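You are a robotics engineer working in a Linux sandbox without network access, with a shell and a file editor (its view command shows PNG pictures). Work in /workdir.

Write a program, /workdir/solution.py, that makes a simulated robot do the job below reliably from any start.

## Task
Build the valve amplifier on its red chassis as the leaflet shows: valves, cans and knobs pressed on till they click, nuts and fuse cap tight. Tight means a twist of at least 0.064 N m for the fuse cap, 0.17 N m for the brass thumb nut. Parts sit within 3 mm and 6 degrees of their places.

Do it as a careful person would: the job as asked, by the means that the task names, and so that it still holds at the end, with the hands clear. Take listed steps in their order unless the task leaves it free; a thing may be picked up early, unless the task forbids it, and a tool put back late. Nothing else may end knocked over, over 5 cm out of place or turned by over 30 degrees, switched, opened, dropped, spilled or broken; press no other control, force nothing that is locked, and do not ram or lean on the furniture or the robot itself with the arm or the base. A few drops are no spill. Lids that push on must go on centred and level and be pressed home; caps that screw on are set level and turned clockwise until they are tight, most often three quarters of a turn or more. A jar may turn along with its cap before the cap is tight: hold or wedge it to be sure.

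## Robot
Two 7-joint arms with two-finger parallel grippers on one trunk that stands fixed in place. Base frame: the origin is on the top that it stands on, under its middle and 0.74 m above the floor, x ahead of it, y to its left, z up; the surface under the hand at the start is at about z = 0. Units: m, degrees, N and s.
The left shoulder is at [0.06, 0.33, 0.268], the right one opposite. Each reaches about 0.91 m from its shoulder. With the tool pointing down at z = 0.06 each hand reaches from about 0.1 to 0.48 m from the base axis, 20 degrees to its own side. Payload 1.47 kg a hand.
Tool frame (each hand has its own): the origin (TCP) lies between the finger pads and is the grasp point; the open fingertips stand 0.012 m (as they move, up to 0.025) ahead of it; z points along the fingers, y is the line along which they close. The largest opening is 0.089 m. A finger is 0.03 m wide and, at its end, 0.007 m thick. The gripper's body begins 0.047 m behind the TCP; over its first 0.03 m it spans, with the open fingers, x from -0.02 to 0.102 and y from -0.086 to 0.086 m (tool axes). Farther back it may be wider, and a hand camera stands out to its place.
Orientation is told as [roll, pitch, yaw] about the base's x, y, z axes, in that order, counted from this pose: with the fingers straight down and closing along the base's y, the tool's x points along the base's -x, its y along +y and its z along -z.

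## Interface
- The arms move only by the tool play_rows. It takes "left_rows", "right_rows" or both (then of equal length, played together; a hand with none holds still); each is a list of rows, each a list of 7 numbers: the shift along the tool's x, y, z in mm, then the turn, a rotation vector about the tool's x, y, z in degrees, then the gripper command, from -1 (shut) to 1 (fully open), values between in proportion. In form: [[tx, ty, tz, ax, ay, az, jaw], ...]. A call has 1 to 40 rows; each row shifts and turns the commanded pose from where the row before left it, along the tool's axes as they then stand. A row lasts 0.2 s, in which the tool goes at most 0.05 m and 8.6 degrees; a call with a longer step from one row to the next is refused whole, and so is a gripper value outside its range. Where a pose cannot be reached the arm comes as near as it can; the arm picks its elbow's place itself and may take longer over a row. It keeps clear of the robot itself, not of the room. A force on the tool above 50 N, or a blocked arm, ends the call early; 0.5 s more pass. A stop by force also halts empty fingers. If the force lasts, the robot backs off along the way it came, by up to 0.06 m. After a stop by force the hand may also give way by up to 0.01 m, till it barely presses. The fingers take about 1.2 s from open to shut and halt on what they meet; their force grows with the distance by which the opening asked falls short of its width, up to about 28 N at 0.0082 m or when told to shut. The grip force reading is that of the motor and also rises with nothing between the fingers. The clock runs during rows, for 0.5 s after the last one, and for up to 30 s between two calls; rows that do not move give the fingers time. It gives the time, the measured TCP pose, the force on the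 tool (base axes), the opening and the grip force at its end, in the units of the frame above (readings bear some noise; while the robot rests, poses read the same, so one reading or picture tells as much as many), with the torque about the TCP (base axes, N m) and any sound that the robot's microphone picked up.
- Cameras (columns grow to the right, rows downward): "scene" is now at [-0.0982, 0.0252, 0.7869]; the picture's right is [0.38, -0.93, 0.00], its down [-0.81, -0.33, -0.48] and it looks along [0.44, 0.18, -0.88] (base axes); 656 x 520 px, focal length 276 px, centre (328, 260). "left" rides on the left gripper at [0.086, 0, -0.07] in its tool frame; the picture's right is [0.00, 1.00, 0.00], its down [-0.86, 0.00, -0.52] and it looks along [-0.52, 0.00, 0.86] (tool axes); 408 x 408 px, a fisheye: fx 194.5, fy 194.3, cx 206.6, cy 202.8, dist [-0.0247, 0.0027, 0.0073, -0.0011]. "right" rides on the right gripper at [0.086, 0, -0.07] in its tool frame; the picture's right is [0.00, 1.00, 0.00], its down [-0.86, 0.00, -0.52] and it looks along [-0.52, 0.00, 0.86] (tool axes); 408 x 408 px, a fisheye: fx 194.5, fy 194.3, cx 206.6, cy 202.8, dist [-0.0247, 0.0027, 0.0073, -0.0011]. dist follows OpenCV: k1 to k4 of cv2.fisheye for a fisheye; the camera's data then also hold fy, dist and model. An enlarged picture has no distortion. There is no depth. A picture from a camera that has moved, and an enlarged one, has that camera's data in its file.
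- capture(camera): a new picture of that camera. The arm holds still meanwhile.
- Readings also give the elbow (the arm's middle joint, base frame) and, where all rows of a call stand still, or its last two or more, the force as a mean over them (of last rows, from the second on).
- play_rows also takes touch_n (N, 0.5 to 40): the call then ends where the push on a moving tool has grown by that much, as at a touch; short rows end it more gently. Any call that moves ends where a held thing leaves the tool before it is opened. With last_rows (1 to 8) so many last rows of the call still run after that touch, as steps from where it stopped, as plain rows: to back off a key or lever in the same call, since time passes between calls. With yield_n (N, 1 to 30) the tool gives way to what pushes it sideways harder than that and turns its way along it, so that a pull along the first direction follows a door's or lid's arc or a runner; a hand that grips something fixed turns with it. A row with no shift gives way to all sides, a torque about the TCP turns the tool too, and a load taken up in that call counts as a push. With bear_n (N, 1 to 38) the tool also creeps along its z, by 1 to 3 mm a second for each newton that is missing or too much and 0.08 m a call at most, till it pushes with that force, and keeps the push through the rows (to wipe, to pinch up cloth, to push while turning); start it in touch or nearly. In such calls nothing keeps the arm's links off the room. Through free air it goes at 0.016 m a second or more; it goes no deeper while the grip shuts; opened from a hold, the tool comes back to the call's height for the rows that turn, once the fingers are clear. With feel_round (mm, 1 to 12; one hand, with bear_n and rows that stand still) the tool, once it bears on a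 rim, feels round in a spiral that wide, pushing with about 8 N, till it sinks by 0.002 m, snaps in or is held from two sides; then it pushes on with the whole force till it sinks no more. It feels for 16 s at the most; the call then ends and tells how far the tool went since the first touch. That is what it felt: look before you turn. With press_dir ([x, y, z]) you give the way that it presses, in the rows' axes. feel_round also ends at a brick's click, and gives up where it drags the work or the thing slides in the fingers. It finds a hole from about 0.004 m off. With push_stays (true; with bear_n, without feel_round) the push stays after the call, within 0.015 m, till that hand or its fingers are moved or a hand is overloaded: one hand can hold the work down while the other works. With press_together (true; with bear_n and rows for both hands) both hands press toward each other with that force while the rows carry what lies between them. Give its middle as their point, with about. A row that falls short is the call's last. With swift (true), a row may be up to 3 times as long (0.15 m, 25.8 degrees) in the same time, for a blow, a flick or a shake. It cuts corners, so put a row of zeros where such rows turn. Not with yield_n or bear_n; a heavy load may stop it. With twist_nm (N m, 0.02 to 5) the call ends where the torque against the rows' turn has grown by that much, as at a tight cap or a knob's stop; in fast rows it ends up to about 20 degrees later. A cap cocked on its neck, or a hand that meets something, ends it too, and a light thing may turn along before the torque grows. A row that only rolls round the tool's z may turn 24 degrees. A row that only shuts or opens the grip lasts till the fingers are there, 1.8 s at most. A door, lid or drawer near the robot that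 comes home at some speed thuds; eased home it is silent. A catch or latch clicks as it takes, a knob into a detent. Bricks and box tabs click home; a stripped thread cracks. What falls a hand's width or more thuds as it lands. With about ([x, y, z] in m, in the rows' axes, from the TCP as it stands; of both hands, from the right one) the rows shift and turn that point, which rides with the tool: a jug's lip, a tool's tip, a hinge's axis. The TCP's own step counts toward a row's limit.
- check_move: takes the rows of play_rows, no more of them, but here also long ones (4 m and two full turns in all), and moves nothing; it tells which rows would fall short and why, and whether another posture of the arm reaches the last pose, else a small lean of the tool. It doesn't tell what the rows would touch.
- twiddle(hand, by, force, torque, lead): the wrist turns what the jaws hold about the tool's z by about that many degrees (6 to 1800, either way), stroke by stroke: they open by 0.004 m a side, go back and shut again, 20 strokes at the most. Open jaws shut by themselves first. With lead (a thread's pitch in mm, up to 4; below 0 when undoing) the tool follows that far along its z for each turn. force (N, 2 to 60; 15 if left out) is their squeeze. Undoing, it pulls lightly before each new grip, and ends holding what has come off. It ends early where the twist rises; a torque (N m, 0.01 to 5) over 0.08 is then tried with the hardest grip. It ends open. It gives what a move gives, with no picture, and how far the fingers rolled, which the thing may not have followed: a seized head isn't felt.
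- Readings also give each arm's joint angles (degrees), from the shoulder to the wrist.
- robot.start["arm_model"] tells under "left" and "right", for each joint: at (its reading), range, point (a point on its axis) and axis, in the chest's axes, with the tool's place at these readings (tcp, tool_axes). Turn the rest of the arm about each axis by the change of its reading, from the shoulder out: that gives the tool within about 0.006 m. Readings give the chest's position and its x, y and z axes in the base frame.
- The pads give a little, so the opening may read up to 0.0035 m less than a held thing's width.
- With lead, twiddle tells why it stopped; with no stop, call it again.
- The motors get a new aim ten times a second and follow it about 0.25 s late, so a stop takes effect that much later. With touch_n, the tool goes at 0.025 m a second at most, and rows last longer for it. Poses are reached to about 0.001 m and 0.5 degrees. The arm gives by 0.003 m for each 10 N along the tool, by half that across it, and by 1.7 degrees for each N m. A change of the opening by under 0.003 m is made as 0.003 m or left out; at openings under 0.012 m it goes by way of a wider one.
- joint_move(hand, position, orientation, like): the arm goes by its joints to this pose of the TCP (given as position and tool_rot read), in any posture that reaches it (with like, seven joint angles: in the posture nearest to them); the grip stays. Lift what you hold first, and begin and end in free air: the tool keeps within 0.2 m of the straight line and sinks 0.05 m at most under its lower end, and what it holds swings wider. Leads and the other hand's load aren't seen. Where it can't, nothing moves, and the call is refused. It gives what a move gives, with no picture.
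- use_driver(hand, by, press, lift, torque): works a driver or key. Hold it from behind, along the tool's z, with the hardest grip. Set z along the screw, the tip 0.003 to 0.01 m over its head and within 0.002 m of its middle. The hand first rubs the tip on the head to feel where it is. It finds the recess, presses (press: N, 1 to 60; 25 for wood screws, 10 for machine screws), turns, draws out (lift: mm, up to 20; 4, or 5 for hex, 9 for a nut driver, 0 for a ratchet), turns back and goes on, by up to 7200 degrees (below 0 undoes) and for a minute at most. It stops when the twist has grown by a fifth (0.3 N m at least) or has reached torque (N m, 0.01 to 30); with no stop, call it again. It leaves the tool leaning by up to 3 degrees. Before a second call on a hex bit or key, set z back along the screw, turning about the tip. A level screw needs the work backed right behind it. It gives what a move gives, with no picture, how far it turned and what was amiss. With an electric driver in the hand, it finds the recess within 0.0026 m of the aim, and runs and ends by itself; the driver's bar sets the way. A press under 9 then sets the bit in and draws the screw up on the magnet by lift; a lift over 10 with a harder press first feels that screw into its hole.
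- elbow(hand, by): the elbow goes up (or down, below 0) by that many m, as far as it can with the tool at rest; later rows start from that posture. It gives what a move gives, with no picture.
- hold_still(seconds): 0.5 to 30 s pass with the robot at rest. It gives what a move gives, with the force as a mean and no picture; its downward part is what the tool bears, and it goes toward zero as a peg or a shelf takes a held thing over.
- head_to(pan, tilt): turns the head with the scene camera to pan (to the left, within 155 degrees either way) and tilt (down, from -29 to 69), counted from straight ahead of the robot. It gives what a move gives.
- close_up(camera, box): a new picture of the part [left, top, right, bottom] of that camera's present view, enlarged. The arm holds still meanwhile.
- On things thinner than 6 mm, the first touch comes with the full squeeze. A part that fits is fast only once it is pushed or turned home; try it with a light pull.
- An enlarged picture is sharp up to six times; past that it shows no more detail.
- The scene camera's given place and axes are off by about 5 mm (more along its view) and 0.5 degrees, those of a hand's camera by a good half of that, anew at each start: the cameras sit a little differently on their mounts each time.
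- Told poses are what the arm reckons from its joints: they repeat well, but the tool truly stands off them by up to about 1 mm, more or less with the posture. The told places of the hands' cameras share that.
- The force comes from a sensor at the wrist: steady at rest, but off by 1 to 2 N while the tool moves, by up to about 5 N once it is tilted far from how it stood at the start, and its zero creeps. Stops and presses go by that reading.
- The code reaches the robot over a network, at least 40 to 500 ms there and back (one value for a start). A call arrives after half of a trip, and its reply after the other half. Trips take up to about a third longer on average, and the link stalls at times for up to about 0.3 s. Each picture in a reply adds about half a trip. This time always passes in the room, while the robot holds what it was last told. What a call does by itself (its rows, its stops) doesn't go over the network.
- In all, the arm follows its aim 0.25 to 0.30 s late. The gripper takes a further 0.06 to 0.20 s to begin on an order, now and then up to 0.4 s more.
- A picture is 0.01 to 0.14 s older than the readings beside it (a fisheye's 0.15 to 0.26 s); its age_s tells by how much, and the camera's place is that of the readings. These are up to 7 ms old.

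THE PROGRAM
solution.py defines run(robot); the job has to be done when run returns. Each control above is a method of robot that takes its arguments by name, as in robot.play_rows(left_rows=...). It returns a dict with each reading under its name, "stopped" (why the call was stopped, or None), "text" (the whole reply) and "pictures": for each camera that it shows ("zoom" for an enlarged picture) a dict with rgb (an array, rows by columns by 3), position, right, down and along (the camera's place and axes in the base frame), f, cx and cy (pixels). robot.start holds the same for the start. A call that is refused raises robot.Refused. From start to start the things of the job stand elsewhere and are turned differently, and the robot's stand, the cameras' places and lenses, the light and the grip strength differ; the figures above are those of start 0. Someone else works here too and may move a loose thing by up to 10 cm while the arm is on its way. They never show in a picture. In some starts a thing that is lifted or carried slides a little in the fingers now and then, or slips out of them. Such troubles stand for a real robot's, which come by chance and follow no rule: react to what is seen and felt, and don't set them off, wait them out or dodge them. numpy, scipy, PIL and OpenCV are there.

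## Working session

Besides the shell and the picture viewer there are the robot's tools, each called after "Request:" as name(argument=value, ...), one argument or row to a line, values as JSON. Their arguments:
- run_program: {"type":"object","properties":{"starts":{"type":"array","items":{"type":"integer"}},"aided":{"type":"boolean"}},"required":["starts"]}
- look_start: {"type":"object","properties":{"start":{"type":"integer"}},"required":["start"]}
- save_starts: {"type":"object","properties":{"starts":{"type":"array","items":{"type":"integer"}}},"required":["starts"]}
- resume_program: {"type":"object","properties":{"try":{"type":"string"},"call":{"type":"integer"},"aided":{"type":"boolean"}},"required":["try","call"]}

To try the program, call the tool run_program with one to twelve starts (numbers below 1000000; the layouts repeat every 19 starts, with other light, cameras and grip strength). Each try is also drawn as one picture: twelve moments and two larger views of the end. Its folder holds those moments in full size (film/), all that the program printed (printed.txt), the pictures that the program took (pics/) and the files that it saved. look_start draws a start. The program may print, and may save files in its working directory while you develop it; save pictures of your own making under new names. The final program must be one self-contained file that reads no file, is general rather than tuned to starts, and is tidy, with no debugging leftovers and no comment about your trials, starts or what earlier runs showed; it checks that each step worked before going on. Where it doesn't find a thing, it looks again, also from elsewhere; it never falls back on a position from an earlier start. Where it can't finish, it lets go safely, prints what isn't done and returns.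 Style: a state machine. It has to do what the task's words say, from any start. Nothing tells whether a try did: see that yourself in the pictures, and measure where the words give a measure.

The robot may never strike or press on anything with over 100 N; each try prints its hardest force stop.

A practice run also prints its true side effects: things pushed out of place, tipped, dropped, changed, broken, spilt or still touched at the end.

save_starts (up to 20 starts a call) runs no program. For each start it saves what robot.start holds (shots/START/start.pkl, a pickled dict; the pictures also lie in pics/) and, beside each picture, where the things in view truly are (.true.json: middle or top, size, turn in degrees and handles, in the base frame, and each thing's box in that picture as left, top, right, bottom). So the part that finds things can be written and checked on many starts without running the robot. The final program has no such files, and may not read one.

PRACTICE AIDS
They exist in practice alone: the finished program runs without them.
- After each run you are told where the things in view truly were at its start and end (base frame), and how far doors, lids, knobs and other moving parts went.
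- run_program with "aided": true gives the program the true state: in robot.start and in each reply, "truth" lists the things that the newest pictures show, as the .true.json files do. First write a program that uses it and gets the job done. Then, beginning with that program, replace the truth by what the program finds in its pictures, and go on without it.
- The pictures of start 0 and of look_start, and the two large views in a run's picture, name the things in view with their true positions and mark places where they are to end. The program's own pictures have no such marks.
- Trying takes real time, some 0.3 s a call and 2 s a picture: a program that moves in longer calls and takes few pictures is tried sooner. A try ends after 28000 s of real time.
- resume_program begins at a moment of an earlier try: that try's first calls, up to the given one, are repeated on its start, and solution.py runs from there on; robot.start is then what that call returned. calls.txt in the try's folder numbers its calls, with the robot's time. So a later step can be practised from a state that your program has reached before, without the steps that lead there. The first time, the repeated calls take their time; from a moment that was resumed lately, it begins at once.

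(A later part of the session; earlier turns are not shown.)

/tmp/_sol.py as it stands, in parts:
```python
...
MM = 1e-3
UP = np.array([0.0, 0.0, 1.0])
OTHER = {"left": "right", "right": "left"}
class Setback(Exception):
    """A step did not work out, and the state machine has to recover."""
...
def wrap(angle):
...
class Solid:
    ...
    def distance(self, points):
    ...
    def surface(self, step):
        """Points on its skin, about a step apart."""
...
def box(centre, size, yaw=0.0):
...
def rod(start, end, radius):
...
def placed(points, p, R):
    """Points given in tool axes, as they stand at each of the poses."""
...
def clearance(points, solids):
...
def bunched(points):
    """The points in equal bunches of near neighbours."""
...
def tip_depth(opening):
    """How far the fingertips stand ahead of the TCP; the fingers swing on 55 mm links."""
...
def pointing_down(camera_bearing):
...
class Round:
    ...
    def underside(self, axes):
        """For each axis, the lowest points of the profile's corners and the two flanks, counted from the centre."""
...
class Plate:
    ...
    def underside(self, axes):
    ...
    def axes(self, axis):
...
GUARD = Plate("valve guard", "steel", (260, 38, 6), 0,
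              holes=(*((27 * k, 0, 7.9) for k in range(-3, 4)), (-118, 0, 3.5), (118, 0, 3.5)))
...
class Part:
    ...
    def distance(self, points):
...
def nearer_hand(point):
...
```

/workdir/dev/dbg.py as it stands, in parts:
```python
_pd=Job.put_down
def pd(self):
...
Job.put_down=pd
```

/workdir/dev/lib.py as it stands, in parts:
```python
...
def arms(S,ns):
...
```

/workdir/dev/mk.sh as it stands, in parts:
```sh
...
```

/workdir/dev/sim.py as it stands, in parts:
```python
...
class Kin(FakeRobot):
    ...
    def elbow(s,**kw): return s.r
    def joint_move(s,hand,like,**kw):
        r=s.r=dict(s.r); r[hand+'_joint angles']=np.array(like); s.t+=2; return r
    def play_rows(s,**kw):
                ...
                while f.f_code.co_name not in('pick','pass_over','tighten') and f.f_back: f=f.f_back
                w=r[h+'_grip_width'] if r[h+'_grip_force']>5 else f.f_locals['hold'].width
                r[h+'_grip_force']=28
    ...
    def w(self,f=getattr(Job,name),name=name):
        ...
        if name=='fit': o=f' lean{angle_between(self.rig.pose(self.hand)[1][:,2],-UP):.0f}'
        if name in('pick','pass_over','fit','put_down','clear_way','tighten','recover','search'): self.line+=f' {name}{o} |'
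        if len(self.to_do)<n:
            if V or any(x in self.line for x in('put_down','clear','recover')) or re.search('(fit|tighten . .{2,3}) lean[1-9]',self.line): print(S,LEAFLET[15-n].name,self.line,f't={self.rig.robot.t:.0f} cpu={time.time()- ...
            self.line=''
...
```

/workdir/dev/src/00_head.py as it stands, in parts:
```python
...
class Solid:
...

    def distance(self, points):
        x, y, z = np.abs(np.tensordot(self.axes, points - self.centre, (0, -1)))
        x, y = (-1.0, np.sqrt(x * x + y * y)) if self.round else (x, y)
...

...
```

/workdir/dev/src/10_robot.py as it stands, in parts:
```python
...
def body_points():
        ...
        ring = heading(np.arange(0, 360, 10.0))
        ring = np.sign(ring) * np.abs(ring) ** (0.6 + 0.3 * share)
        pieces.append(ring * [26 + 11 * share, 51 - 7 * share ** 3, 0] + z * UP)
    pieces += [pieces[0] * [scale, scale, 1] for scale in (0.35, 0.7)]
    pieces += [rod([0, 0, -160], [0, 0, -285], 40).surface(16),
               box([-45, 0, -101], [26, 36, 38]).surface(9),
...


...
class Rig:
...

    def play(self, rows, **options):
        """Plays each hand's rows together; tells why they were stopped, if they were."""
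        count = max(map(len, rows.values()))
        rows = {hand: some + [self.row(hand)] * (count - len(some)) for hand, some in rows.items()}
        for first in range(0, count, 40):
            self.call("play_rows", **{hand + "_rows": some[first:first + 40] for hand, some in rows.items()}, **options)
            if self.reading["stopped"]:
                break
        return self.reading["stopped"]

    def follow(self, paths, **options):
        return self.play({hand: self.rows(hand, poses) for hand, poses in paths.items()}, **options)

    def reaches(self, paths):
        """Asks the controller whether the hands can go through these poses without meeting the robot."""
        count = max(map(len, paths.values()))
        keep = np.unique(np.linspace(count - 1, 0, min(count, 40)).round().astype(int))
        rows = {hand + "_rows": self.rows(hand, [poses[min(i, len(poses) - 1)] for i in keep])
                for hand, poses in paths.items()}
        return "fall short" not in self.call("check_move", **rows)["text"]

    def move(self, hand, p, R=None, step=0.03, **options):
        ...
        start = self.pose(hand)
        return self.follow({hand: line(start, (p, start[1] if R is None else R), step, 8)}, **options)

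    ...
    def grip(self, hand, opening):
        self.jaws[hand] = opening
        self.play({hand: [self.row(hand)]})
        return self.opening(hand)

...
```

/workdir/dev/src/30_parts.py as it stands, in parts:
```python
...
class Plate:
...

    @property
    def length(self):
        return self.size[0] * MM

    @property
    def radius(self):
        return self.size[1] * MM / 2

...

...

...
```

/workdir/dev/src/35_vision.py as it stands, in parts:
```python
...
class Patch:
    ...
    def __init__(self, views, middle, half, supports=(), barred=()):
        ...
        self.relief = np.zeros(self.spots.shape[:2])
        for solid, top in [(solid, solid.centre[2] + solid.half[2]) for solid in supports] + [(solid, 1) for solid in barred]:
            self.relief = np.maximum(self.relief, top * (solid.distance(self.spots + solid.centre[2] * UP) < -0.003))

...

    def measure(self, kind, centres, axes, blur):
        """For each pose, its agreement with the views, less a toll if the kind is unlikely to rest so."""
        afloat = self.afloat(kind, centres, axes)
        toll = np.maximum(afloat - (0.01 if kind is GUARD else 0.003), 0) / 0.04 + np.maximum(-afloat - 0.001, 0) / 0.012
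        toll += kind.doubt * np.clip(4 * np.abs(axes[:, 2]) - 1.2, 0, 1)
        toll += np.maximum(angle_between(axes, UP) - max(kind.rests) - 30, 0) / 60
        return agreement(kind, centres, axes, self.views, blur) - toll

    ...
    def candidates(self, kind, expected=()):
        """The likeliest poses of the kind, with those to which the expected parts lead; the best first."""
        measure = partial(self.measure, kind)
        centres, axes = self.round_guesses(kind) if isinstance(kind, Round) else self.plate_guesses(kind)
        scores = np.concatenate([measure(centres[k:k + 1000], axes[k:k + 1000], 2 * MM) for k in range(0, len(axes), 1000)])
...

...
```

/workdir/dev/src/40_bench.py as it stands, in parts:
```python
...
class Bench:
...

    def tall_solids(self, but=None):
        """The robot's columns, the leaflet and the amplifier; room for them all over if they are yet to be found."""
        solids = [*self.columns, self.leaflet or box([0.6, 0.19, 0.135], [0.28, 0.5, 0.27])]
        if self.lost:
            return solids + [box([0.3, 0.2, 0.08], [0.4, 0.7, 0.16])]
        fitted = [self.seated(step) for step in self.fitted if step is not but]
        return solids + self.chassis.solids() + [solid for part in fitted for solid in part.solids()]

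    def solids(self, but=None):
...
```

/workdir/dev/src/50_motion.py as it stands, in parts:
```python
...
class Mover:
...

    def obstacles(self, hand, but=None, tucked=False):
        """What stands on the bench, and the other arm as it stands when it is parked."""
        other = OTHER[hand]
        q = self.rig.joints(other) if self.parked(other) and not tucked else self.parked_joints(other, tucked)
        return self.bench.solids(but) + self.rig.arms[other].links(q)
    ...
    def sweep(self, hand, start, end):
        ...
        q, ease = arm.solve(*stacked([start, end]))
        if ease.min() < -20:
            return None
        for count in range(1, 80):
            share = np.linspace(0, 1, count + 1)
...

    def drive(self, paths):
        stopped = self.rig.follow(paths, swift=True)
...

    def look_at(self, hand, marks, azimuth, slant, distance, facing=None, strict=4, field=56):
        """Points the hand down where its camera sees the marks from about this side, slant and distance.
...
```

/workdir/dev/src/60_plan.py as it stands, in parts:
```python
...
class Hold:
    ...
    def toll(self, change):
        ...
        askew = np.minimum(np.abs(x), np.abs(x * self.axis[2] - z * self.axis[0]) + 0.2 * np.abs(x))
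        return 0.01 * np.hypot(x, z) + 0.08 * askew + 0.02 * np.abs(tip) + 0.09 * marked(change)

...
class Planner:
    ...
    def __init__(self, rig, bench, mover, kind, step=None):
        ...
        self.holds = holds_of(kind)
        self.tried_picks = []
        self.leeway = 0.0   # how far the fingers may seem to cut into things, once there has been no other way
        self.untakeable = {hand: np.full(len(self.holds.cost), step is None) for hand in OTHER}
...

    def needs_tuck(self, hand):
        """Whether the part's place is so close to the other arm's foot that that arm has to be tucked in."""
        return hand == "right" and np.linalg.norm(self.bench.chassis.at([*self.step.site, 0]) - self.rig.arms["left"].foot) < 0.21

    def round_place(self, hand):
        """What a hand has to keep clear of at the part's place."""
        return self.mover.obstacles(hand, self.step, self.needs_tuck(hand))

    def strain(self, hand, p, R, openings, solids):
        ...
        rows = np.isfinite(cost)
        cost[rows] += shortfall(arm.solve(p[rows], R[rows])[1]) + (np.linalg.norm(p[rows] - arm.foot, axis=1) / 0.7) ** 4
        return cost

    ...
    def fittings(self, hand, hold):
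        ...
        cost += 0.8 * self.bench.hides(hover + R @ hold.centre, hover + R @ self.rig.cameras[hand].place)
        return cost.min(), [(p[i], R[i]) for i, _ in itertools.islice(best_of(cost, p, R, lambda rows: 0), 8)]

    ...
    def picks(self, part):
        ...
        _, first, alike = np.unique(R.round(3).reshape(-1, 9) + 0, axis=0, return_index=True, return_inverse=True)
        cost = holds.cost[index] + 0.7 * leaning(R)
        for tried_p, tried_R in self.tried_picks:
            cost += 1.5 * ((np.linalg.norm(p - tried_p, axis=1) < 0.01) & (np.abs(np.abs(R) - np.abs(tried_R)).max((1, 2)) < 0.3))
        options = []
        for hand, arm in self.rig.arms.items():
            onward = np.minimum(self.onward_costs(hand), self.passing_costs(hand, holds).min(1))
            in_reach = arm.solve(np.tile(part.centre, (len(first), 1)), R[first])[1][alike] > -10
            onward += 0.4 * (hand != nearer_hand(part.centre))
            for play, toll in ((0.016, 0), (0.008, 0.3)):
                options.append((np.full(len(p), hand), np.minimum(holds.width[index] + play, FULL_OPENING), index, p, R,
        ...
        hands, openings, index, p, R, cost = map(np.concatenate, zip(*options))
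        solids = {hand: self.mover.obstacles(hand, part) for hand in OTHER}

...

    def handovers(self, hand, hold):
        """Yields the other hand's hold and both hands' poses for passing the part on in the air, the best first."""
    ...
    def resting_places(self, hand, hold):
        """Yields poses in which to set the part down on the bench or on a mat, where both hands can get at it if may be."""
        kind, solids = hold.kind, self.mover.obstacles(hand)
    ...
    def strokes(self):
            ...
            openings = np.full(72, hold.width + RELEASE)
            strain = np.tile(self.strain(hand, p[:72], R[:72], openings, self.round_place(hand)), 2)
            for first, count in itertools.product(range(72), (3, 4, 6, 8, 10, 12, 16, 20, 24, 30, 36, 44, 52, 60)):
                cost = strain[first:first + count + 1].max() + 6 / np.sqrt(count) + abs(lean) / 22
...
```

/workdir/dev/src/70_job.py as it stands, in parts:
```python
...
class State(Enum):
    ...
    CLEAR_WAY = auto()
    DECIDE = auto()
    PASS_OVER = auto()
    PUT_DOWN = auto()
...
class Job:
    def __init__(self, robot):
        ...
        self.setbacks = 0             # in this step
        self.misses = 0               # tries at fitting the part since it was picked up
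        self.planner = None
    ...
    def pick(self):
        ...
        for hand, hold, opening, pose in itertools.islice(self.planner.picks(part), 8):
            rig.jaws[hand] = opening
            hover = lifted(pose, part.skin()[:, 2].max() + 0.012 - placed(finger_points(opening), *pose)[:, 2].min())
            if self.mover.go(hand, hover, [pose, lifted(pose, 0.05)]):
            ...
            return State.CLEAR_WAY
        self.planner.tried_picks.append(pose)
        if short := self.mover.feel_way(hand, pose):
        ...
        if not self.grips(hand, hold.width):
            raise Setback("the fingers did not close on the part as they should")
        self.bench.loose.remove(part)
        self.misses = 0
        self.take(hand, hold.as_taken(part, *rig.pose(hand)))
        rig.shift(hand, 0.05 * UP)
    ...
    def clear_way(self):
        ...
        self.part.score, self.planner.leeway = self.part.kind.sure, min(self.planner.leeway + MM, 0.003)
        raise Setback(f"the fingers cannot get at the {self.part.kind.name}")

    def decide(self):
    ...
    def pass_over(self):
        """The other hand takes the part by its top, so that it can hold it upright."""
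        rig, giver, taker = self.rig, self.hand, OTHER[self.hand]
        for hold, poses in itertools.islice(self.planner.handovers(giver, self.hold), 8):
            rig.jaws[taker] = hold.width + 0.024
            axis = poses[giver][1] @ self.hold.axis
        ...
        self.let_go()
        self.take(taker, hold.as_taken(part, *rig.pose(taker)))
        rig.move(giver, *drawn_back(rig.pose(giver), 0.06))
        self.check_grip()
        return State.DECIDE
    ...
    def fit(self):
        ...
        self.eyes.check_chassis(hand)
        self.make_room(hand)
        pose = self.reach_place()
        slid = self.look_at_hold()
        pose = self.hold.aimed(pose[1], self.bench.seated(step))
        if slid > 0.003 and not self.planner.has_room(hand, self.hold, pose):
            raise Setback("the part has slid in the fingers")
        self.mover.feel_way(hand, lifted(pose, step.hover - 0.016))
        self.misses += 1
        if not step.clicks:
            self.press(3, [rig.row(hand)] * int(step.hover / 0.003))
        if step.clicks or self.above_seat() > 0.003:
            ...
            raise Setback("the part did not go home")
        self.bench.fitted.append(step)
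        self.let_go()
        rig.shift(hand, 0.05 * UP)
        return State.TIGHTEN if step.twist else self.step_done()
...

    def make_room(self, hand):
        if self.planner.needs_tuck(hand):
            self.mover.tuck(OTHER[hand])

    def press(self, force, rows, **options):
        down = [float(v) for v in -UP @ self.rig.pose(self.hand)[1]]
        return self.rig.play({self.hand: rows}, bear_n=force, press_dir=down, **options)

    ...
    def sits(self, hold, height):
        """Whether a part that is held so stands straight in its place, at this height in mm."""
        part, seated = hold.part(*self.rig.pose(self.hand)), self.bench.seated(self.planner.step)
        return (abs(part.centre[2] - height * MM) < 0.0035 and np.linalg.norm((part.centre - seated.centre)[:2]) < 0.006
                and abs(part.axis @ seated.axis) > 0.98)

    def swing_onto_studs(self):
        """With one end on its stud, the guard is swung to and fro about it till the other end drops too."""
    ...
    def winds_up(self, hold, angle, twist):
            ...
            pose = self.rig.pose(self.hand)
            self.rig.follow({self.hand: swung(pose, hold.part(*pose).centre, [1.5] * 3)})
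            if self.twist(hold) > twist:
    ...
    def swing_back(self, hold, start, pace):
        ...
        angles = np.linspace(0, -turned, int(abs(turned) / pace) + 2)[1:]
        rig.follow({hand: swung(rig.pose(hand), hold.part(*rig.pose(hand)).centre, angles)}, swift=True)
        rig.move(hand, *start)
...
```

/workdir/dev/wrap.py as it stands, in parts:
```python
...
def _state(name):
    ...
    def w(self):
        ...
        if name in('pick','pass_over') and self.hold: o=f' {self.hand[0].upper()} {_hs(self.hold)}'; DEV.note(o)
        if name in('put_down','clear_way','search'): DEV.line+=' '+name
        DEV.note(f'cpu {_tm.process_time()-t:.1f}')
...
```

```bash
cd /workdir/dev && cp -r src src_028 && python - <<'EOF'
import re
def sub(f, a, b, n=1):
    s=open('src/'+f).read()
    assert s.count(a)==n, (f, a, s.count(a))
    open('src/'+f,'w').write(s.replace(a,b))
# 1 body
sub('10_robot.py','''** (0.6 + 0.3 * share)
        pieces.append(ring * [26 + 11 * share, 51 - 7 * share ** 3, 0] + z * UP)''','''** (0.5 + 0.4 * share)
        pieces.append(ring * [28 + 9 * share, 51 - 7 * share ** 3, 0] + [4 - 4 * share, 0, z])''')
sub('10_robot.py','rod([0, 0, -160], [0, 0, -285], 40).surface(16)','rod([0, 0, -165], [0, 0, -285], 52).surface(16)')
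# 6 one hand at a time
sub('10_robot.py','''    def play(self, rows, **options):
        """Plays each hand's rows together; tells why they were stopped, if they were."""
        count = max(map(len, rows.values()))
        rows = {hand: some + [self.row(hand)] * (count - len(some)) for hand, some in rows.items()}
        for first in range(0, count, 40):
            self.call("play_rows", **{hand + "_rows": some[first:first + 40] for hand, some in rows.items()}, **options)
            if self.reading["stopped"]:
                break
        return self.reading["stopped"]

    def follow(self, paths, **options):
        return self.play({hand: self.rows(hand, poses) for hand, poses in paths.items()}, **options)

    def reaches(self, paths):
        """Asks the controller whether the hands can go through these poses without meeting the robot."""
        count = max(map(len, paths.values()))
        keep = np.unique(np.linspace(count - 1, 0, min(count, 40)).round().astype(int))
        rows = {hand + "_rows": self.rows(hand, [poses[min(i, len(poses) - 1)] for i in keep])
                for hand, poses in paths.items()}
        return "fall short" not in self.call("check_move", **rows)["text"]
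''','''    def play(self, hand, rows, **options):
        """Plays the rows; tells why they were stopped, if they were."""
        for first in range(0, len(rows), 40):
            if self.call("play_rows", **{hand + "_rows": rows[first:first + 40]}, **options)["stopped"]:
                break
        return self.reading["stopped"]

    def follow(self, hand, poses, **options):
        return self.play(hand, self.rows(hand, poses), **options)

    def reaches(self, hand, poses):
        """Asks the controller whether the hand can go through these poses without meeting the robot."""
        keep = np.unique(np.linspace(len(poses) - 1, 0, min(len(poses), 40)).round().astype(int))
        return "fall short" not in self.call("check_move", **{hand + "_rows": self.rows(hand, [poses[i] for i in keep])})["text"]

    def move_by_joints(self, hand, pose, posture):
        turn = Rotation.from_matrix(pose[1] * [-1, 1, -1]).as_euler("xyz", degrees=True)
        self.call("joint_move", hand=hand, position=pose[0].tolist(), orientation=turn.tolist(), like=posture.tolist())
''')
sub('10_robot.py','self.follow({hand: line(start, (p, start[1] if R is None else R), step, 8)}, **options)','self.follow(hand, line(start, (p, start[1] if R is None else R), step, 8), **options)')
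sub('10_robot.py','self.play({hand: [self.row(hand)]})','self.play(hand, [self.row(hand)])')
sub('70_job.py','self.rig.play({self.hand: rows}, bear_n','self.rig.play(self.hand, rows, bear_n')
sub('70_job.py','self.rig.follow({self.hand: swung(pose, hold.part(*pose).centre, [1.5] * 3)})','self.rig.follow(self.hand, swung(pose, hold.part(*pose).centre, [1.5] * 3))')
sub('70_job.py','rig.follow({hand: swung(rig.pose(hand), hold.part(*rig.pose(hand)).centre, angles)}, swift=True)','rig.follow(hand, swung(rig.pose(hand), hold.part(*rig.pose(hand)).centre, angles), swift=True)')

s=open('src/50_motion.py').read()
a=s.index('    def drive(self, paths):'); b=s.index('    def look_at(')
s=s[:a]+'''    def drive(self, hand, path):
        stopped = self.rig.follow(hand, path, swift=True)
        p, R = self.rig.pose(hand)
        if stopped or np.linalg.norm(p - path[-1][0]) > 0.008 or np.abs(R - path[-1][1]).max() > 0.06:
            raise Setback(f"the {hand} hand did not get there: {stopped or 'out of reach'}")

    def hand_solids(self, hand):
        """Roughly the room that a hand and its load take up."""
        bunches = bunched(placed(self.skin(hand), *self.rig.pose(hand)))
        return [box((bunch.min(0) + bunch.max(0)) / 2, np.ptp(bunch, axis=0)) for bunch in bunches]

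    def park(self, hand):
        """Takes a hand to its parking place; from high up by its joints, if there is no other way."""
        if self.parked(hand):
            return
        rig, goal = self.rig, self.park_pose(hand)
        path = self.route(hand, goal, self.hand_solids(OTHER[hand]))
        if path and rig.reaches(hand, path):
            self.drive(hand, path)
        else:
            rig.move(hand, *self.raised(hand, rig.pose(hand), self.skin(hand), 0.22))
            rig.move_by_joints(hand, goal, self.parked_joints(hand))

    def set_posture(self, hand, tucked=False):
        """Puts a parked arm's joints in order; the controller lets the elbow wander as the hand goes about."""
        rig, q = self.rig, self.parked_joints(hand, tucked)
        sunk = rig.arms[hand].forward(q[None])[2][0, 3, 2] - rig.reading[hand + "_elbow"][2]
        if sunk > 0.03:
            rig.call("elbow", hand=hand, by=float(sunk))
        rig.move_by_joints(hand, rig.pose(hand), q)

    def make_room(self, hand, point):
        """Tucks the other arm in, if the hand is to work at a point that calls for it."""
        other = OTHER[hand]
        if self.needs_tuck(hand, point):
            self.park(other)
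            if abs(self.rig.joints(other)[0] - TUCK) > 10:
                self.set_posture(other, True)

    def go(self, hand, goal, later=(), meeting=False):
        """Takes a hand to its goal, if the arm can also go on from there through the later poses.
        The other hand is parked first, unless the two are meeting."""
        if not meeting:
            self.park(OTHER[hand])
        if self.parked(hand) and abs(self.rig.joints(hand)[2]) > 45:
            self.set_posture(hand)
        path = self.route(hand, goal, self.hand_solids(OTHER[hand]) if meeting else ())
        if path is None or not self.rig.reaches(hand, path + legs(path[-1], later)):
            return False
        self.drive(hand, path)
        return True

    def feel_way(self, hand, pose):
        """Goes straight to a pose, ready to stop at a touch. Gives the distance by which it fell short, if it did."""
        stopped = self.rig.move(hand, *pose, step=0.003, touch_n=4)
        short = np.linalg.norm(self.rig.pose(hand)[0] - pose[0])
        return short if stopped or short > 0.003 else 0.0

    def back_off(self, hand):
        """Frees a hand that has no load from what it may grip, and draws it back from the other hand;
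        or takes a hand up from whatever it is close to."""
        rig, empty = self.rig, not len(self.load[hand])
        if empty and rig.jaws[hand] == 0:
            rig.grip(hand, min(rig.opening(hand) + 0.008, FULL_OPENING))
        (p, R), points = rig.pose(hand), self.skin(hand)
        if np.linalg.norm(p - rig.pose(OTHER[hand])[0]) < 0.12:
            if empty:
                rig.move(hand, *drawn_back((p, R), 0.08))
        elif (room(points, p[None], R[None], self.bench.solids(), 0.03)[0] < 0.03
              and SHELF.distance(placed(points, p + 0.06 * UP, R)).min() > 0):
            rig.shift(hand, 0.06 * UP)

'''+s[b:]
open('src/50_motion.py','w').write(s)
sub('50_motion.py','''    def obstacles(self, hand, but=None, tucked=False):
        """What stands on the bench, and the other arm as it stands when it is parked."""
        other = OTHER[hand]
''','''    def needs_tuck(self, hand, point):
        """Whether the point is so close to the other arm's foot that the hand only gets there with that arm tucked in."""
        return hand == "right" and np.linalg.norm((point - self.rig.arms["left"].foot)[:2]) < 0.21

    def obstacles(self, hand, but=None, point=None):
        """What stands on the bench, and the other arm as it stands while the hand works (at the point)."""
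        other, tucked = OTHER[hand], point is not None and self.needs_tuck(hand, point)
''')
sub('50_motion.py','''        if ease.min() < -20:
            return None
''','''        if ease[1] < -20:
            return None
        roll = self.rig.joints(hand)[6]
        q[0, 6] = roll + wrap(q[0, 6] - roll)
''')
# planner
sub('60_plan.py','''    def needs_tuck(self, hand):
        """Whether the part's place is so close to the other arm's foot that that arm has to be tucked in."""
        return hand == "right" and np.linalg.norm(self.bench.chassis.at([*self.step.site, 0]) - self.rig.arms["left"].foot) < 0.21

''','')
sub('60_plan.py','''        return self.mover.obstacles(hand, self.step, self.needs_tuck(hand))
''','''        return self.mover.obstacles(hand, self.step, self.bench.seated(self.step).centre)

    def staleness(self, p, R):
        """The cost of poses that are like those already tried; half of it if the hand is turned the other way round."""
        cost = np.zeros(len(p))
        for (tried_p, tried_R), way in itertools.product(self.tried, ([1, 1, 1], [1, 1, 1], [-1, -1, 1])):
            cost += 0.75 * ((np.linalg.norm(p - tried_p, axis=1) < 0.01) & (np.abs(R * way - tried_R).max((1, 2)) < 0.3))
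        return cost
''')
sub('60_plan.py','''        self.tried_picks = []
''','''        self.tried = []     # the poses in which the part has been picked up, fitted or turned
        self.origin = None  # the part as it lay before it was picked up
''')
sub('60_plan.py','''        cost = holds.cost[index] + 0.7 * leaning(R)
        for tried_p, tried_R in self.tried_picks:
            cost += 1.5 * ((np.linalg.norm(p - tried_p, axis=1) < 0.01) & (np.abs(np.abs(R) - np.abs(tried_R)).max((1, 2)) < 0.3))
''','''        cost = holds.cost[index] + 0.7 * leaning(R) + self.staleness(p, R)
''')
sub('60_plan.py','self.mover.obstacles(hand, part) for hand','self.mover.obstacles(hand, part, part.centre) for hand')
sub('60_plan.py','''        cost[rows] += shortfall(arm.solve(p[rows], R[rows])[1]) + (np.linalg.norm(p[rows] - arm.foot, axis=1) / 0.7) ** 4
''','''        q, ease = arm.solve(p[rows], R[rows])
        wrist_room = clearance(arm.forward(q)[2][:, 5], self.bench.standing()) - 0.05
        cost[rows] += shortfall(ease) + crowding(wrist_room, 0.025) + (np.linalg.norm(p[rows] - arm.foot, axis=1) / 0.7) ** 4
''')
sub('60_plan.py','''        return cost.min(), [(p[i], R[i]) for i, _ in itertools.islice(best_of(cost, p, R, lambda rows: 0), 8)]''','''        best = best_of(cost, p, R, lambda rows: self.staleness(p[rows], R[rows]))
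        return cost.min(), [(p[i], R[i]) for i, _ in itertools.islice(best, 8)]''')
sub('60_plan.py','''            strain = np.tile(self.strain(hand, p[:72], R[:72], openings, self.round_place(hand)), 2)
''','''            strain = np.tile(self.strain(hand, p[:72], R[:72], openings, self.round_place(hand)), 2) + self.staleness(p, R)
''')
sub('60_plan.py','''        return 0.01 * np.hypot(x, z) + 0.08 * askew +''','''        return 0.01 * np.hypot(x, z) + (0.02 if self.kind is GUARD else 0.08) * askew +''')
sub('60_plan.py','''where both hands can get at it if may be."""''','''where both hands can get at it if may be;
        failing that, back where it came from."""''')
sub('60_plan.py','''        options = []
        for spot, (axis, toll) in itertools.product(np.argsort(-worth)[:40:4], rests):
            centre = spots[spot] - kind.underside(axis[None])[..., 2].min() * UP
            p, R = hold.tool_pose(centre, attitudes(Part(kind, centre, axis)))
            options.append((p, R, toll - worth[spot] + leaning(R, 60)))
''','''        places = [(Part(kind, spots[spot] - kind.underside(axis[None])[..., 2].min() * UP, axis), toll - worth[spot])
                  for spot, (axis, toll) in itertools.product(np.argsort(-worth)[:40:4], rests)]
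        options = []
        for part, toll in [*places, (self.origin, 12)]:
            p, R = hold.tool_pose(part.centre, attitudes(part))
            options.append((p, R, toll + leaning(R, 60)))
''')
# bench
sub('40_bench.py','''    def tall_solids(self, but=None):
        """The robot's columns, the leaflet and the amplifier; room for them all over if they are yet to be found."""
        solids = [*self.columns, self.leaflet or box([0.6, 0.19, 0.135], [0.28, 0.5, 0.27])]
        if self.lost:
            return solids + [box([0.3, 0.2, 0.08], [0.4, 0.7, 0.16])]
        fitted = [self.seated(step) for step in self.fitted if step is not but]
        return solids + self.chassis.solids() + [solid for part in fitted for solid in part.solids()]
''','''    def standing(self, but=None):
        """The leaflet and the amplifier; room for them all over if they are yet to be found."""
        leaflet = self.leaflet or box([0.6, 0.19, 0.135], [0.28, 0.5, 0.27])
        if self.lost:
            return [leaflet, box([0.3, 0.2, 0.08], [0.4, 0.7, 0.16])]
        fitted = [self.seated(step) for step in self.fitted if step is not but]
        return [leaflet, *self.chassis.solids(), *(solid for part in fitted for solid in part.solids())]

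    def tall_solids(self, but=None):
        return self.columns + self.standing(but)
''')
# vision
sub('35_vision.py','''    def measure(self, kind, centres, axes, blur):
        """For each pose, its agreement with the views, less a toll if the kind is unlikely to rest so."""
''','''    def measure(self, kind, centres, axes, blur, known=()):
        """For each pose, its agreement with the views, less a toll if the kind is unlikely to rest so.
        It is not doubted that a part stands on end where one is known to."""
''')
sub('35_vision.py','''        toll += kind.doubt * np.clip(4 * np.abs(axes[:, 2]) - 1.2, 0, 1)
''','''        doubt = kind.doubt * np.clip(4 * np.abs(axes[:, 2]) - 1.2, 0, 1)
        toll += doubt * np.prod([np.linalg.norm(centres - part.centre, axis=1) > 0.008 for part in known], 0)
''')
sub('35_vision.py','''        measure = partial(self.measure, kind)
''','''        measure = partial(self.measure, kind, known=[part for part in expected if part.score > kind.sure and part.axis[2] > 0.9])
''')
# job
sub('70_job.py','''            rig.jaws[hand] = opening
            hover =''','''            self.mover.make_room(hand, part.centre)
            rig.jaws[hand] = opening
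            hover =''')
sub('70_job.py','self.planner.tried_picks.append(pose)','self.planner.tried.append(pose)')
sub('70_job.py','''            raise Setback("the fingers did not close on the part as they should")
        self.bench.loose.remove(part)
        self.misses = 0
''','''            part.score = part.kind.sure
            raise Setback("the fingers did not close on the part as they should")
        self.bench.loose.remove(part)
        self.misses, self.planner.origin = 0, part
''')
sub('70_job.py','''        self.misses = 0               # tries at fitting the part since it was picked up''','''        self.misses = 0               # tries at fitting the part or passing it on since this hand took it''')
sub('70_job.py','''        rig, giver, taker = self.rig, self.hand, OTHER[self.hand]
''','''        rig, giver, taker = self.rig, self.hand, OTHER[self.hand]
        self.misses += 1
''')
sub('70_job.py','''        self.take(taker, hold.as_taken(part, *rig.pose(taker)))
''','''        self.take(taker, hold.as_taken(part, *rig.pose(taker)))
        self.misses = 0
''')
sub('70_job.py','''        self.make_room(hand)
        pose = self.reach_place()
''','''        self.mover.make_room(hand, self.bench.seated(step).centre)
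        pose = self.reach_place()
''')
sub('70_job.py','''        self.misses += 1
        if not step.clicks:''','''        self.misses += 1
        self.planner.tried.append(pose)
        if not step.clicks:''')
sub('70_job.py','''        self.bench.fitted.append(step)
        self.let_go()''','''        self.bench.fitted.append(step)
        self.planner.tried.clear()
        self.let_go()''')
sub('70_job.py','''    def make_room(self, hand):
        if self.planner.needs_tuck(hand):
            self.mover.tuck(OTHER[hand])

''','')
sub('70_job.py','''            self.make_room(hand)
            rig.jaws[hand] = hold.width + RELEASE
            if self.mover.go(hand, lifted(start, 0.025), swung(start, hold.part(*start).centre, np.linspace(0, angle, 4))):
                self.hand = hand
''','''            centre = hold.part(*start).centre
            self.mover.make_room(hand, centre)
            rig.jaws[hand] = hold.width + RELEASE
            if self.mover.go(hand, lifted(start, 0.025), swung(start, centre, np.linspace(0, angle, 4))):
                self.hand = hand
                self.planner.tried.append(start)
''')
sub('70_job.py','''        """Whether a part that is held so stands straight in its place, at this height in mm."""
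        part, seated = hold.part(*self.rig.pose(self.hand)), self.bench.seated(self.planner.step)
        return (abs(part.centre[2] - height * MM) < 0.0035 and np.linalg.norm((part.centre - seated.centre)[:2]) < 0.006
                and abs(part.axis @ seated.axis) > 0.98)
''','''        """Whether a part that is held so stands straight in its place, at this height in mm.
        The guard cannot go lower than its seat, so there it may well seem to."""
        part, seated = hold.part(*self.rig.pose(self.hand)), self.bench.seated(self.planner.step)
        return ((-0.01 if hold.kind is GUARD else -0.0035) < part.centre[2] - height * MM < 0.0035
                and np.linalg.norm((part.centre - seated.centre)[:2]) < 0.006 and abs(part.axis @ seated.axis) > 0.98)
''')
EOF
grep -n "tuck\|parking" src/*.py | grep -v '"""' | cut -c1-150; cat both.sh; sed -n 1,60p src/20_chassis.py
```

```text
src/50_motion.py:5:TUCK = 25        # the first joint's angle in an arm that is tucked in
src/50_motion.py:39:    def parked_joints(self, hand, tucked=False):
src/50_motion.py:42:        if tucked:
src/50_motion.py:46:    def needs_tuck(self, hand, point):
src/50_motion.py:52:        other, tucked = OTHER[hand], point is not None and self.needs_tuck(hand, point)
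src/50_motion.py:53:        q = self.rig.joints(other) if self.parked(other) and not tucked else self.parked_joints(other, tucked)
src/50_motion.py:141:    def set_posture(self, hand, tucked=False):
src/50_motion.py:143:        rig, q = self.rig, self.parked_joints(hand, tucked)
src/50_motion.py:152:        if self.needs_tuck(hand, point):
export OMP_NUM_THREADS=1 OPENBLAS_NUM_THREADS=1; python $1 $(seq 100 109) > /tmp/a.txt 2>/tmp/a.err & python $1 $(seq 110 118) > /tmp/b.txt 2>/tmp/b.err; wait; cat /tmp/a.txt /tmp/b.txt; grep -hv '^T ' /tmp/a.err /tmp/b.err | tail
# ---------------------------------------------------------------------------------------------- the chassis

# mm, in the chassis's own axes: x along the row of sockets, y toward the transformers, z up from the bench
DECK = 45
DIALS = [(-100, -57), (-45, -57), (10, -57)]
POSTS = [(-118, -5), (118, -5)]
CHASSIS_SOLIDS = [("box", 0, 0, 0, DECK, 270, 170), ("box", -87, 55, DECK, 99, 72, 46), ("box", 87, 55, DECK, 99, 72, 46),
                  *[("rod", x, y, DECK, 135, 6) for x, y in POSTS], *[("rod", x, y, 135, 153, 3) for x, y in POSTS],
                  *[("rod", x, y, DECK, 60, 3) for x, y in DIALS], ("rod", 90, -58, DECK, 58, 7),
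                  ("rod", 0, 55, DECK, 56, 16), ("rod", 25, -5, DECK, 56, 17), ("rod", 78, -5, DECK, 56, 17),
                  ("rod", -80, -5, DECK, 56, 12), ("rod", -35, -5, DECK, 56, 12)]


@dataclass
class Chassis:
    x: float
    y: float
    yaw: float

    def at(self, local):
        """Base-frame places of points given in the chassis's mm."""
        return np.asarray(local, float) * MM @ rotation(self.yaw * UP).T + [self.x, self.y, 0]

    def solids(self):
        return [box(self.at([x, y, (low + high) / 2]), np.array([*size, high - low]) * MM, self.yaw) if shape == "box"
                else rod(self.at([x, y, low]), self.at([x, y, high]), size[0] * MM)
                for shape, x, y, low, high, *size in CHASSIS_SOLIDS]

    def updated(self, seen):
        """The pose after a new sighting: halfway to it if it differs no more than sightings do."""
        posts = [(*post, DECK) for post in POSTS]
        if np.linalg.norm(seen.at(posts) - self.at(posts), axis=1).max() > 0.002:
            return seen
        return Chassis((self.x + seen.x) / 2, (self.y + seen.y) / 2, (self.yaw + seen.yaw) / 2)

    def dial_marks(self):
        return self.at([(x, y + side, DECK) for x, y in DIALS for side in (-15, 15)])

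    def dial_strip(self):
        return self.at([[x, y, DECK] for x in (-135, 45) for y in (-92, -22)])


def lattice(xs, ys, z):
    return np.stack(np.broadcast_arrays(xs[:, None], ys[None, :], z), -1).astype(float)


def resample(picture, error, points):
    """The picture's colours at a lattice of points, and how many pixels inside its frame each of them lies."""
    pixels = project(picture, error, points).astype(np.float32)
    inside = np.minimum(pixels, picture["rgb"].shape[0] - 1 - pixels).min(-1)
    colours = cv2.remap(picture["rgb"].astype(np.float32), pixels, None, cv2.INTER_CUBIC, borderMode=cv2.BORDER_REPLICATE)
    return np.maximum(colours, 0), inside


def blurred(image, sigma):
    return cv2.GaussianBlur(image.astype(np.float32), (0, 0), sigma)


def disc(radius):
    return cv2.getStructuringElement(cv2.MORPH_ELLIPSE, (2 * radius + 1, 2 * radius + 1))
```

```bash
cd /workdir/dev && cat > ed.py <<'EOF'
def sub(f, a, b, n=1):
    f='/workdir/dev/'+(f if '/' in f or not f[0].isdigit() else 'src/'+f)
    s=open(f).read()
    assert s.count(a)==n, (f, a, s.count(a))
    open(f,'w').write(s.replace(a,b))
EOF
python - <<'EOF'
from ed import sub
sub('60_plan.py','''        for (tried_p, tried_R), way in itertools.product(self.tried, ([1, 1, 1], [1, 1, 1], [-1, -1, 1])):
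            cost += 0.75 * ((np.linalg.norm(p - tried_p, axis=1) < 0.01) & (np.abs(R * way - tried_R).max((1, 2)) < 0.3))
''','''        for (tried_p, tried_R), (way, toll) in itertools.product(self.tried, (([1, 1, 1], 1.5), ([-1, -1, 1], 0.75))):
            cost += toll * ((np.linalg.norm(p - tried_p, axis=1) < 0.01) & (np.abs(R * way - tried_R).max((1, 2)) < 0.3))
''')
sub('60_plan.py','''    def handovers(self, hand, hold):''','''    def drags(self, part):
        """Yields (hand, pose, shift) for drawing the part toward open ground with the shut fingertips on its top."""
        skin, shifts = part.skin(), 0.04 * heading(np.arange(0, 360, 20.0))
        walls = [solid for solid in self.bench.solids(part) if solid.top > skin[:, 2].min() + 0.003]
        rooms = clearance(np.linspace(0, shifts, 6)[:, :, None] + skin, walls).min(2)
        free = (rooms.min(0) > min(0, rooms[0, 0] - MM)) & (rooms[0] > -0.004)
        way, yaw, lean = grid(np.flatnonzero(free), np.arange(0, 360, 30.0), [-25, 0, 25])
        R = pointing_down(yaw) @ rotation(lean[:, None] * [1, 0, 0])
        p = np.r_[part.centre[:2], skin[:, 2].max()] - tip_depth(0) * R[:, :, 2]
        cost = leaning(R) - 60 * np.minimum(rooms[-1, way], 0.04) + self.staleness(p, R)
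        for hand in sorted(OTHER, key=lambda hand: hand != nearer_hand(part.centre)):
            solids = self.mover.obstacles(hand, part, part.centre)

            def strain(rows):
                return sum(self.strain(hand, p[rows] + share * shifts[way[rows]], R[rows], 0.0 * rows, solids) for share in (0, 0.5, 1))

            for i, _ in itertools.islice(best_of(cost, p, R, strain), 5):
                yield hand, (p[i], R[i]), shifts[way[i]]

    def handovers(self, hand, hold):''')
sub('00_head.py','''    def distance(self, points):
        x, y, z = np.abs''','''    @property
    def top(self):
        return self.centre[2] + np.abs(self.axes[2]) @ self.half

    def distance(self, points):
        x, y, z = np.abs''')
sub('35_vision.py','[(solid, solid.centre[2] + solid.half[2]) for solid in supports]','[(solid, solid.top) for solid in supports]')
sub('70_job.py','''    DECIDE = auto()
''','''    DRAG = auto()
    DECIDE = auto()
''')
sub('70_job.py','''        raise Setback(f"the fingers cannot get at the {self.part.kind.name}")
''','''        if self.planner.leeway > MM and self.setbacks < PATIENCE:
            return State.DRAG
        raise Setback(f"the fingers cannot get at the {self.part.kind.name}")

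    def drag(self):
        """Draws a part that the fingers cannot get round out into the open."""
        rig, part = self.rig, self.part
        for hand, pose, shift in self.planner.drags(part):
            self.mover.make_room(hand, part.centre)
            rig.jaws[hand] = 0
            if self.mover.go(hand, lifted(pose, 0.015), [pose, (pose[0] + shift, pose[1])]):
                break
        else:
            raise Setback(f"the {part.kind.name} cannot be drawn out")
        self.planner.tried.append(pose)
        self.mover.feel_way(hand, lifted(pose, -0.005))
        self.hand, (p, R) = hand, rig.pose(hand)
        self.press(3, rig.rows(hand, line((p, R), (p + shift, R), 0.003, 8)))
        rig.shift(hand, 0.05 * UP)
        part.centre = part.centre + 0.7 * shift
        self.setbacks += 1
        return State.INSPECT
''')
sub('wrap.py',"if name in('put_down','clear_way','search')","if name in('put_down','clear_way','search','drag')")
sub('sim.py',"'recover','search'): self.line","'recover','search','drag'): self.line")
sub('sim.py',"""                w=r[h+'_grip_width'] if r[h+'_grip_force']>5 else f.f_locals['hold'].width""","""                w=r[h+'_grip_width'] if r[h+'_grip_force']>5 else f.f_locals['hold'].width if 'hold' in f.f_locals else 0""")
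sub('sim.py',"""    def joint_move(s,hand,like,**kw):
        r=s.r=dict(s.r);""","""    def joint_move(s,hand,like,position,orientation):
        if np.linalg.norm(np.array(position)-s.r[hand+'_position'])>.001: s.job.line+=' JOINTPARK'
        r=s.r=dict(s.r); r[hand+'_position']=np.array(position); r[hand+'_tool_rot']=np.array(orientation);""")
sub('sim.py',"('put_down','clear','recover')","('put_down','clear','recover','JOINT')")
EOF
V=1 timeout 500 python sim.py 108 2>&1 | tail -20
```

```text
108 rectifier  pick R phi-90[-33,-3] lean2 | pass_over phi0[7,44] | fit lean0 | t=47 cpu=3
108 first power valve  pick R phi-90[-34,-4] lean10 | pass_over phi0[6,43] | fit lean0 | t=96 cpu=6
108 second power valve  pick L phi0[-9,28] lean0 | fit lean0 | t=135 cpu=10
108 first small valve  pick R end lean10 | put_down | pick R phi-90[-32,-2] lean0 | pass_over phi0[7,44] | fit lean0 | t=212 cpu=19
108 second small valve  pick L phi90[-36,-6] lean1 | pass_over phi-0[2,39] | fit lean0 | t=256 cpu=24
108 first can  pick L phi-105[-38,1] lean0 | pass_over phi-0[11,48] | fit lean0 | t=305 cpu=29
108 second can  pick L phi-90[-24,6] lean16 | pass_over phi-0[16,53] | fit lean0 | t=355 cpu=34
108 guard  pick L phi90[-15,15] lean0 | fit lean0 | t=387 cpu=35
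108 first nut  pick L phi0[-4,33] lean0 | fit lean0 | tighten L 260 lean0 | t=529 cpu=41
108 second nut  pick L phi0[-4,33] lean0 | fit lean0 | tighten L 260 lean0 | t=671 cpu=47
108 fuse  pick L phi0[4,41] lean0 | fit lean0 | t=707 cpu=53
108 fuse cap  pick R phi-90[-32,-2] lean10 | pass_over phi0[4,41] | fit lean0 | tighten L 60 lean15 | t=905 cpu=62
108 middle knob  pick L phi0[-7,30] lean0 | fit lean0 | t=938 cpu=68
108 left knob  pick L phi-15[-6,37] lean15 | fit lean15 | t=970 cpu=74
108 right knob  pick L phi0[-7,30] lean0 | fit lean0 | t=1003 cpu=80
The amplifier is built.
108 t=1006 calls=440 cpu=80 
```

```bash
cd /workdir/dev && (nohup bash both.sh sim.py > /tmp/dry.txt 2>&1 &) ; sleep 570; cat /tmp/a.txt /tmp/b.txt | grep -c built
```

```text
13
```

```bash
sleep 300; cut -c1-220 /tmp/dry.txt | grep -v "^The amp" | grep -v "fuse cap  pick [^|]*|[^|]*| fit lean0 | tighten . [0-9]* lean15 |" | grep -v "knob  pick [^|]*| fit lean[0-9]* | t="; grep -c built /tmp/dry.txt
```

```text
100 second can  pick | clear_way | pick L phi-45[-8,39] lean45 | put_down | pick L end lean30 | put_down | pick R phi-90[-24,6] lean0 | pass_over phi-0[16,53] | fit lean0 | t=390 cpu=68
100 first nut  pick L phi-15[-5,39] lean15 | fit lean15 | tighten L 260 lean0 | t=567 cpu=78
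100 t=1092 calls=490 cpu=120 
101 middle knob  pick L phi0[-7,30] lean0 | put_down | pick R phi0[-7,30] lean0 | fit lean0 | t=1011 cpu=72
101 t=1106 calls=491 cpu=86 
102 first small valve  pick L phi75[-8,31] lean17 | put_down | pick R phi-90[-32,-2] lean0 | pass_over phi0[7,44] | fit lean0 | t=219 cpu=20
102 t=1067 calls=462 cpu=90 
103 second nut  pick R phi30[-7,40] lean14 | fit lean30 | tighten L 300 lean0 | t=662 cpu=44
103 t=1000 calls=435 cpu=73 
104 second small valve  pick L phi45[-4,43] lean40 | put_down | pick R phi0[-12,25] lean0 | fit lean0 | t=258 cpu=23
104 t=1059 calls=474 cpu=77 
105 first small valve  pick R phi-45[-32,15] lean45 | put_down | pick R phi-90[-32,-2] lean0 | pass_over phi0[2,39] | fit lean0 | t=216 cpu=17
105 second small valve  pick L phi45[-9,39] lean46 | fit lean45 | t=247 cpu=23
105 second nut  pick R phi15[-6,37] lean36 | fit lean15 | tighten L 300 lean0 | t=685 cpu=47
105 t=1133 calls=530 cpu=79 
106 t=1037 calls=464 cpu=66 
107 t=1059 calls=471 cpu=73 
108 first small valve  pick R end lean10 | put_down | pick R phi-90[-32,-2] lean0 | pass_over phi0[7,44] | fit lean0 | t=212 cpu=17
108 t=1006 calls=440 cpu=82 
109 t=1055 calls=471 cpu=81 
110 first small valve  pick L phi-45[-4,43] lean33 | fit lean45 | t=169 cpu=15
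110 second nut  pick R phi45[-12,36] lean46 | fit lean45 | tighten L 260 lean0 | t=630 cpu=55
110 t=960 calls=419 cpu=93 
111 second power valve  pick R phi-90[-49,-19] lean10 | pass_over phi-15[-7,36] | fit lean15 | t=131 cpu=12
111 first nut  pick R phi45[-10,37] lean43 | fit lean45 | tighten L 300 lean0 | t=500 cpu=39
111 second nut  pick R phi105[-16,22] lean15 | put_down | pick R phi-90[-28,2] lean0 | pass_over phi0[2,39] | fit lean0 | tighten L 260 lean0 | t=673 cpu=48
111 t=1068 calls=497 cpu=84 
112 fuse cap  pick L phi0[-7,30] lean0 | fit lean0 | tighten L 60 lean15 | t=932 cpu=63
112 t=1032 calls=456 cpu=84 
113 first nut  pick L phi-30[-7,40] lean22 | fit lean30 | tighten L 260 lean0 | t=512 cpu=39
113 second nut  pick R phi45[-18,30] lean47 | put_down | pick R phi-90[-28,2] lean0 | pass_over phi0[2,39] | fit lean0 | tighten L 120 lean0 | t=730 cpu=50
113 fuse cap  pick R phi-90[-40,-10] lean3 | pass_over phi-30[-4,44] | fit lean30 | tighten R 40 lean0 | t=1009 cpu=68
113 t=1108 calls=532 cpu=86 
114 second can  pick L phi30[9,56] lean48 | fit lean30 | t=311 cpu=29
114 first nut  pick L phi15[-3,40] lean13 | fit lean15 | tighten L 260 lean0 | t=481 cpu=37
114 t=1153 calls=598 cpu=80 
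115 t=1046 calls=464 cpu=76 
116 t=1007 calls=433 cpu=67 
117 second small valve  pick L phi90[6,36] lean4 | put_down | pick R phi-90[-36,-6] lean0 | pass_over phi0[2,39] | fit lean0 | t=270 cpu=19
117 t=1086 calls=483 cpu=75 
118 second nut  pick L phi15[-2,42] lean17 | fit lean15 | tighten L 260 lean0 | t=657 cpu=41
118 t=1035 calls=473 cpu=78 
/tmp/_sol.py:311: UserWarning: Gimbal lock detected. Setting third angle to zero since it is not possible to uniquely determine all angles.
  if self.call("play_rows", **{hand + "_rows": rows[first:first + 40]}, **options)["stopped"]:
/tmp/_sol.py:311: UserWarning: Gimbal lock detected. Setting third angle to zero since it is not possible to uniquely determine all angles.
  if self.call("play_rows", **{hand + "_rows": rows[first:first + 40]}, **options)["stopped"]:
19
```

```bash
cd /workdir && bash dev/mk.sh 'CFG.update(bad=16,tmax=2600)'; df -h /workdir | tail -1; ls runs | tail -3
```

```text
2372 ../solution.py
/dev/vda        252G  5.5G   76G   7% /
028_start134
028_start135
028_start136
```

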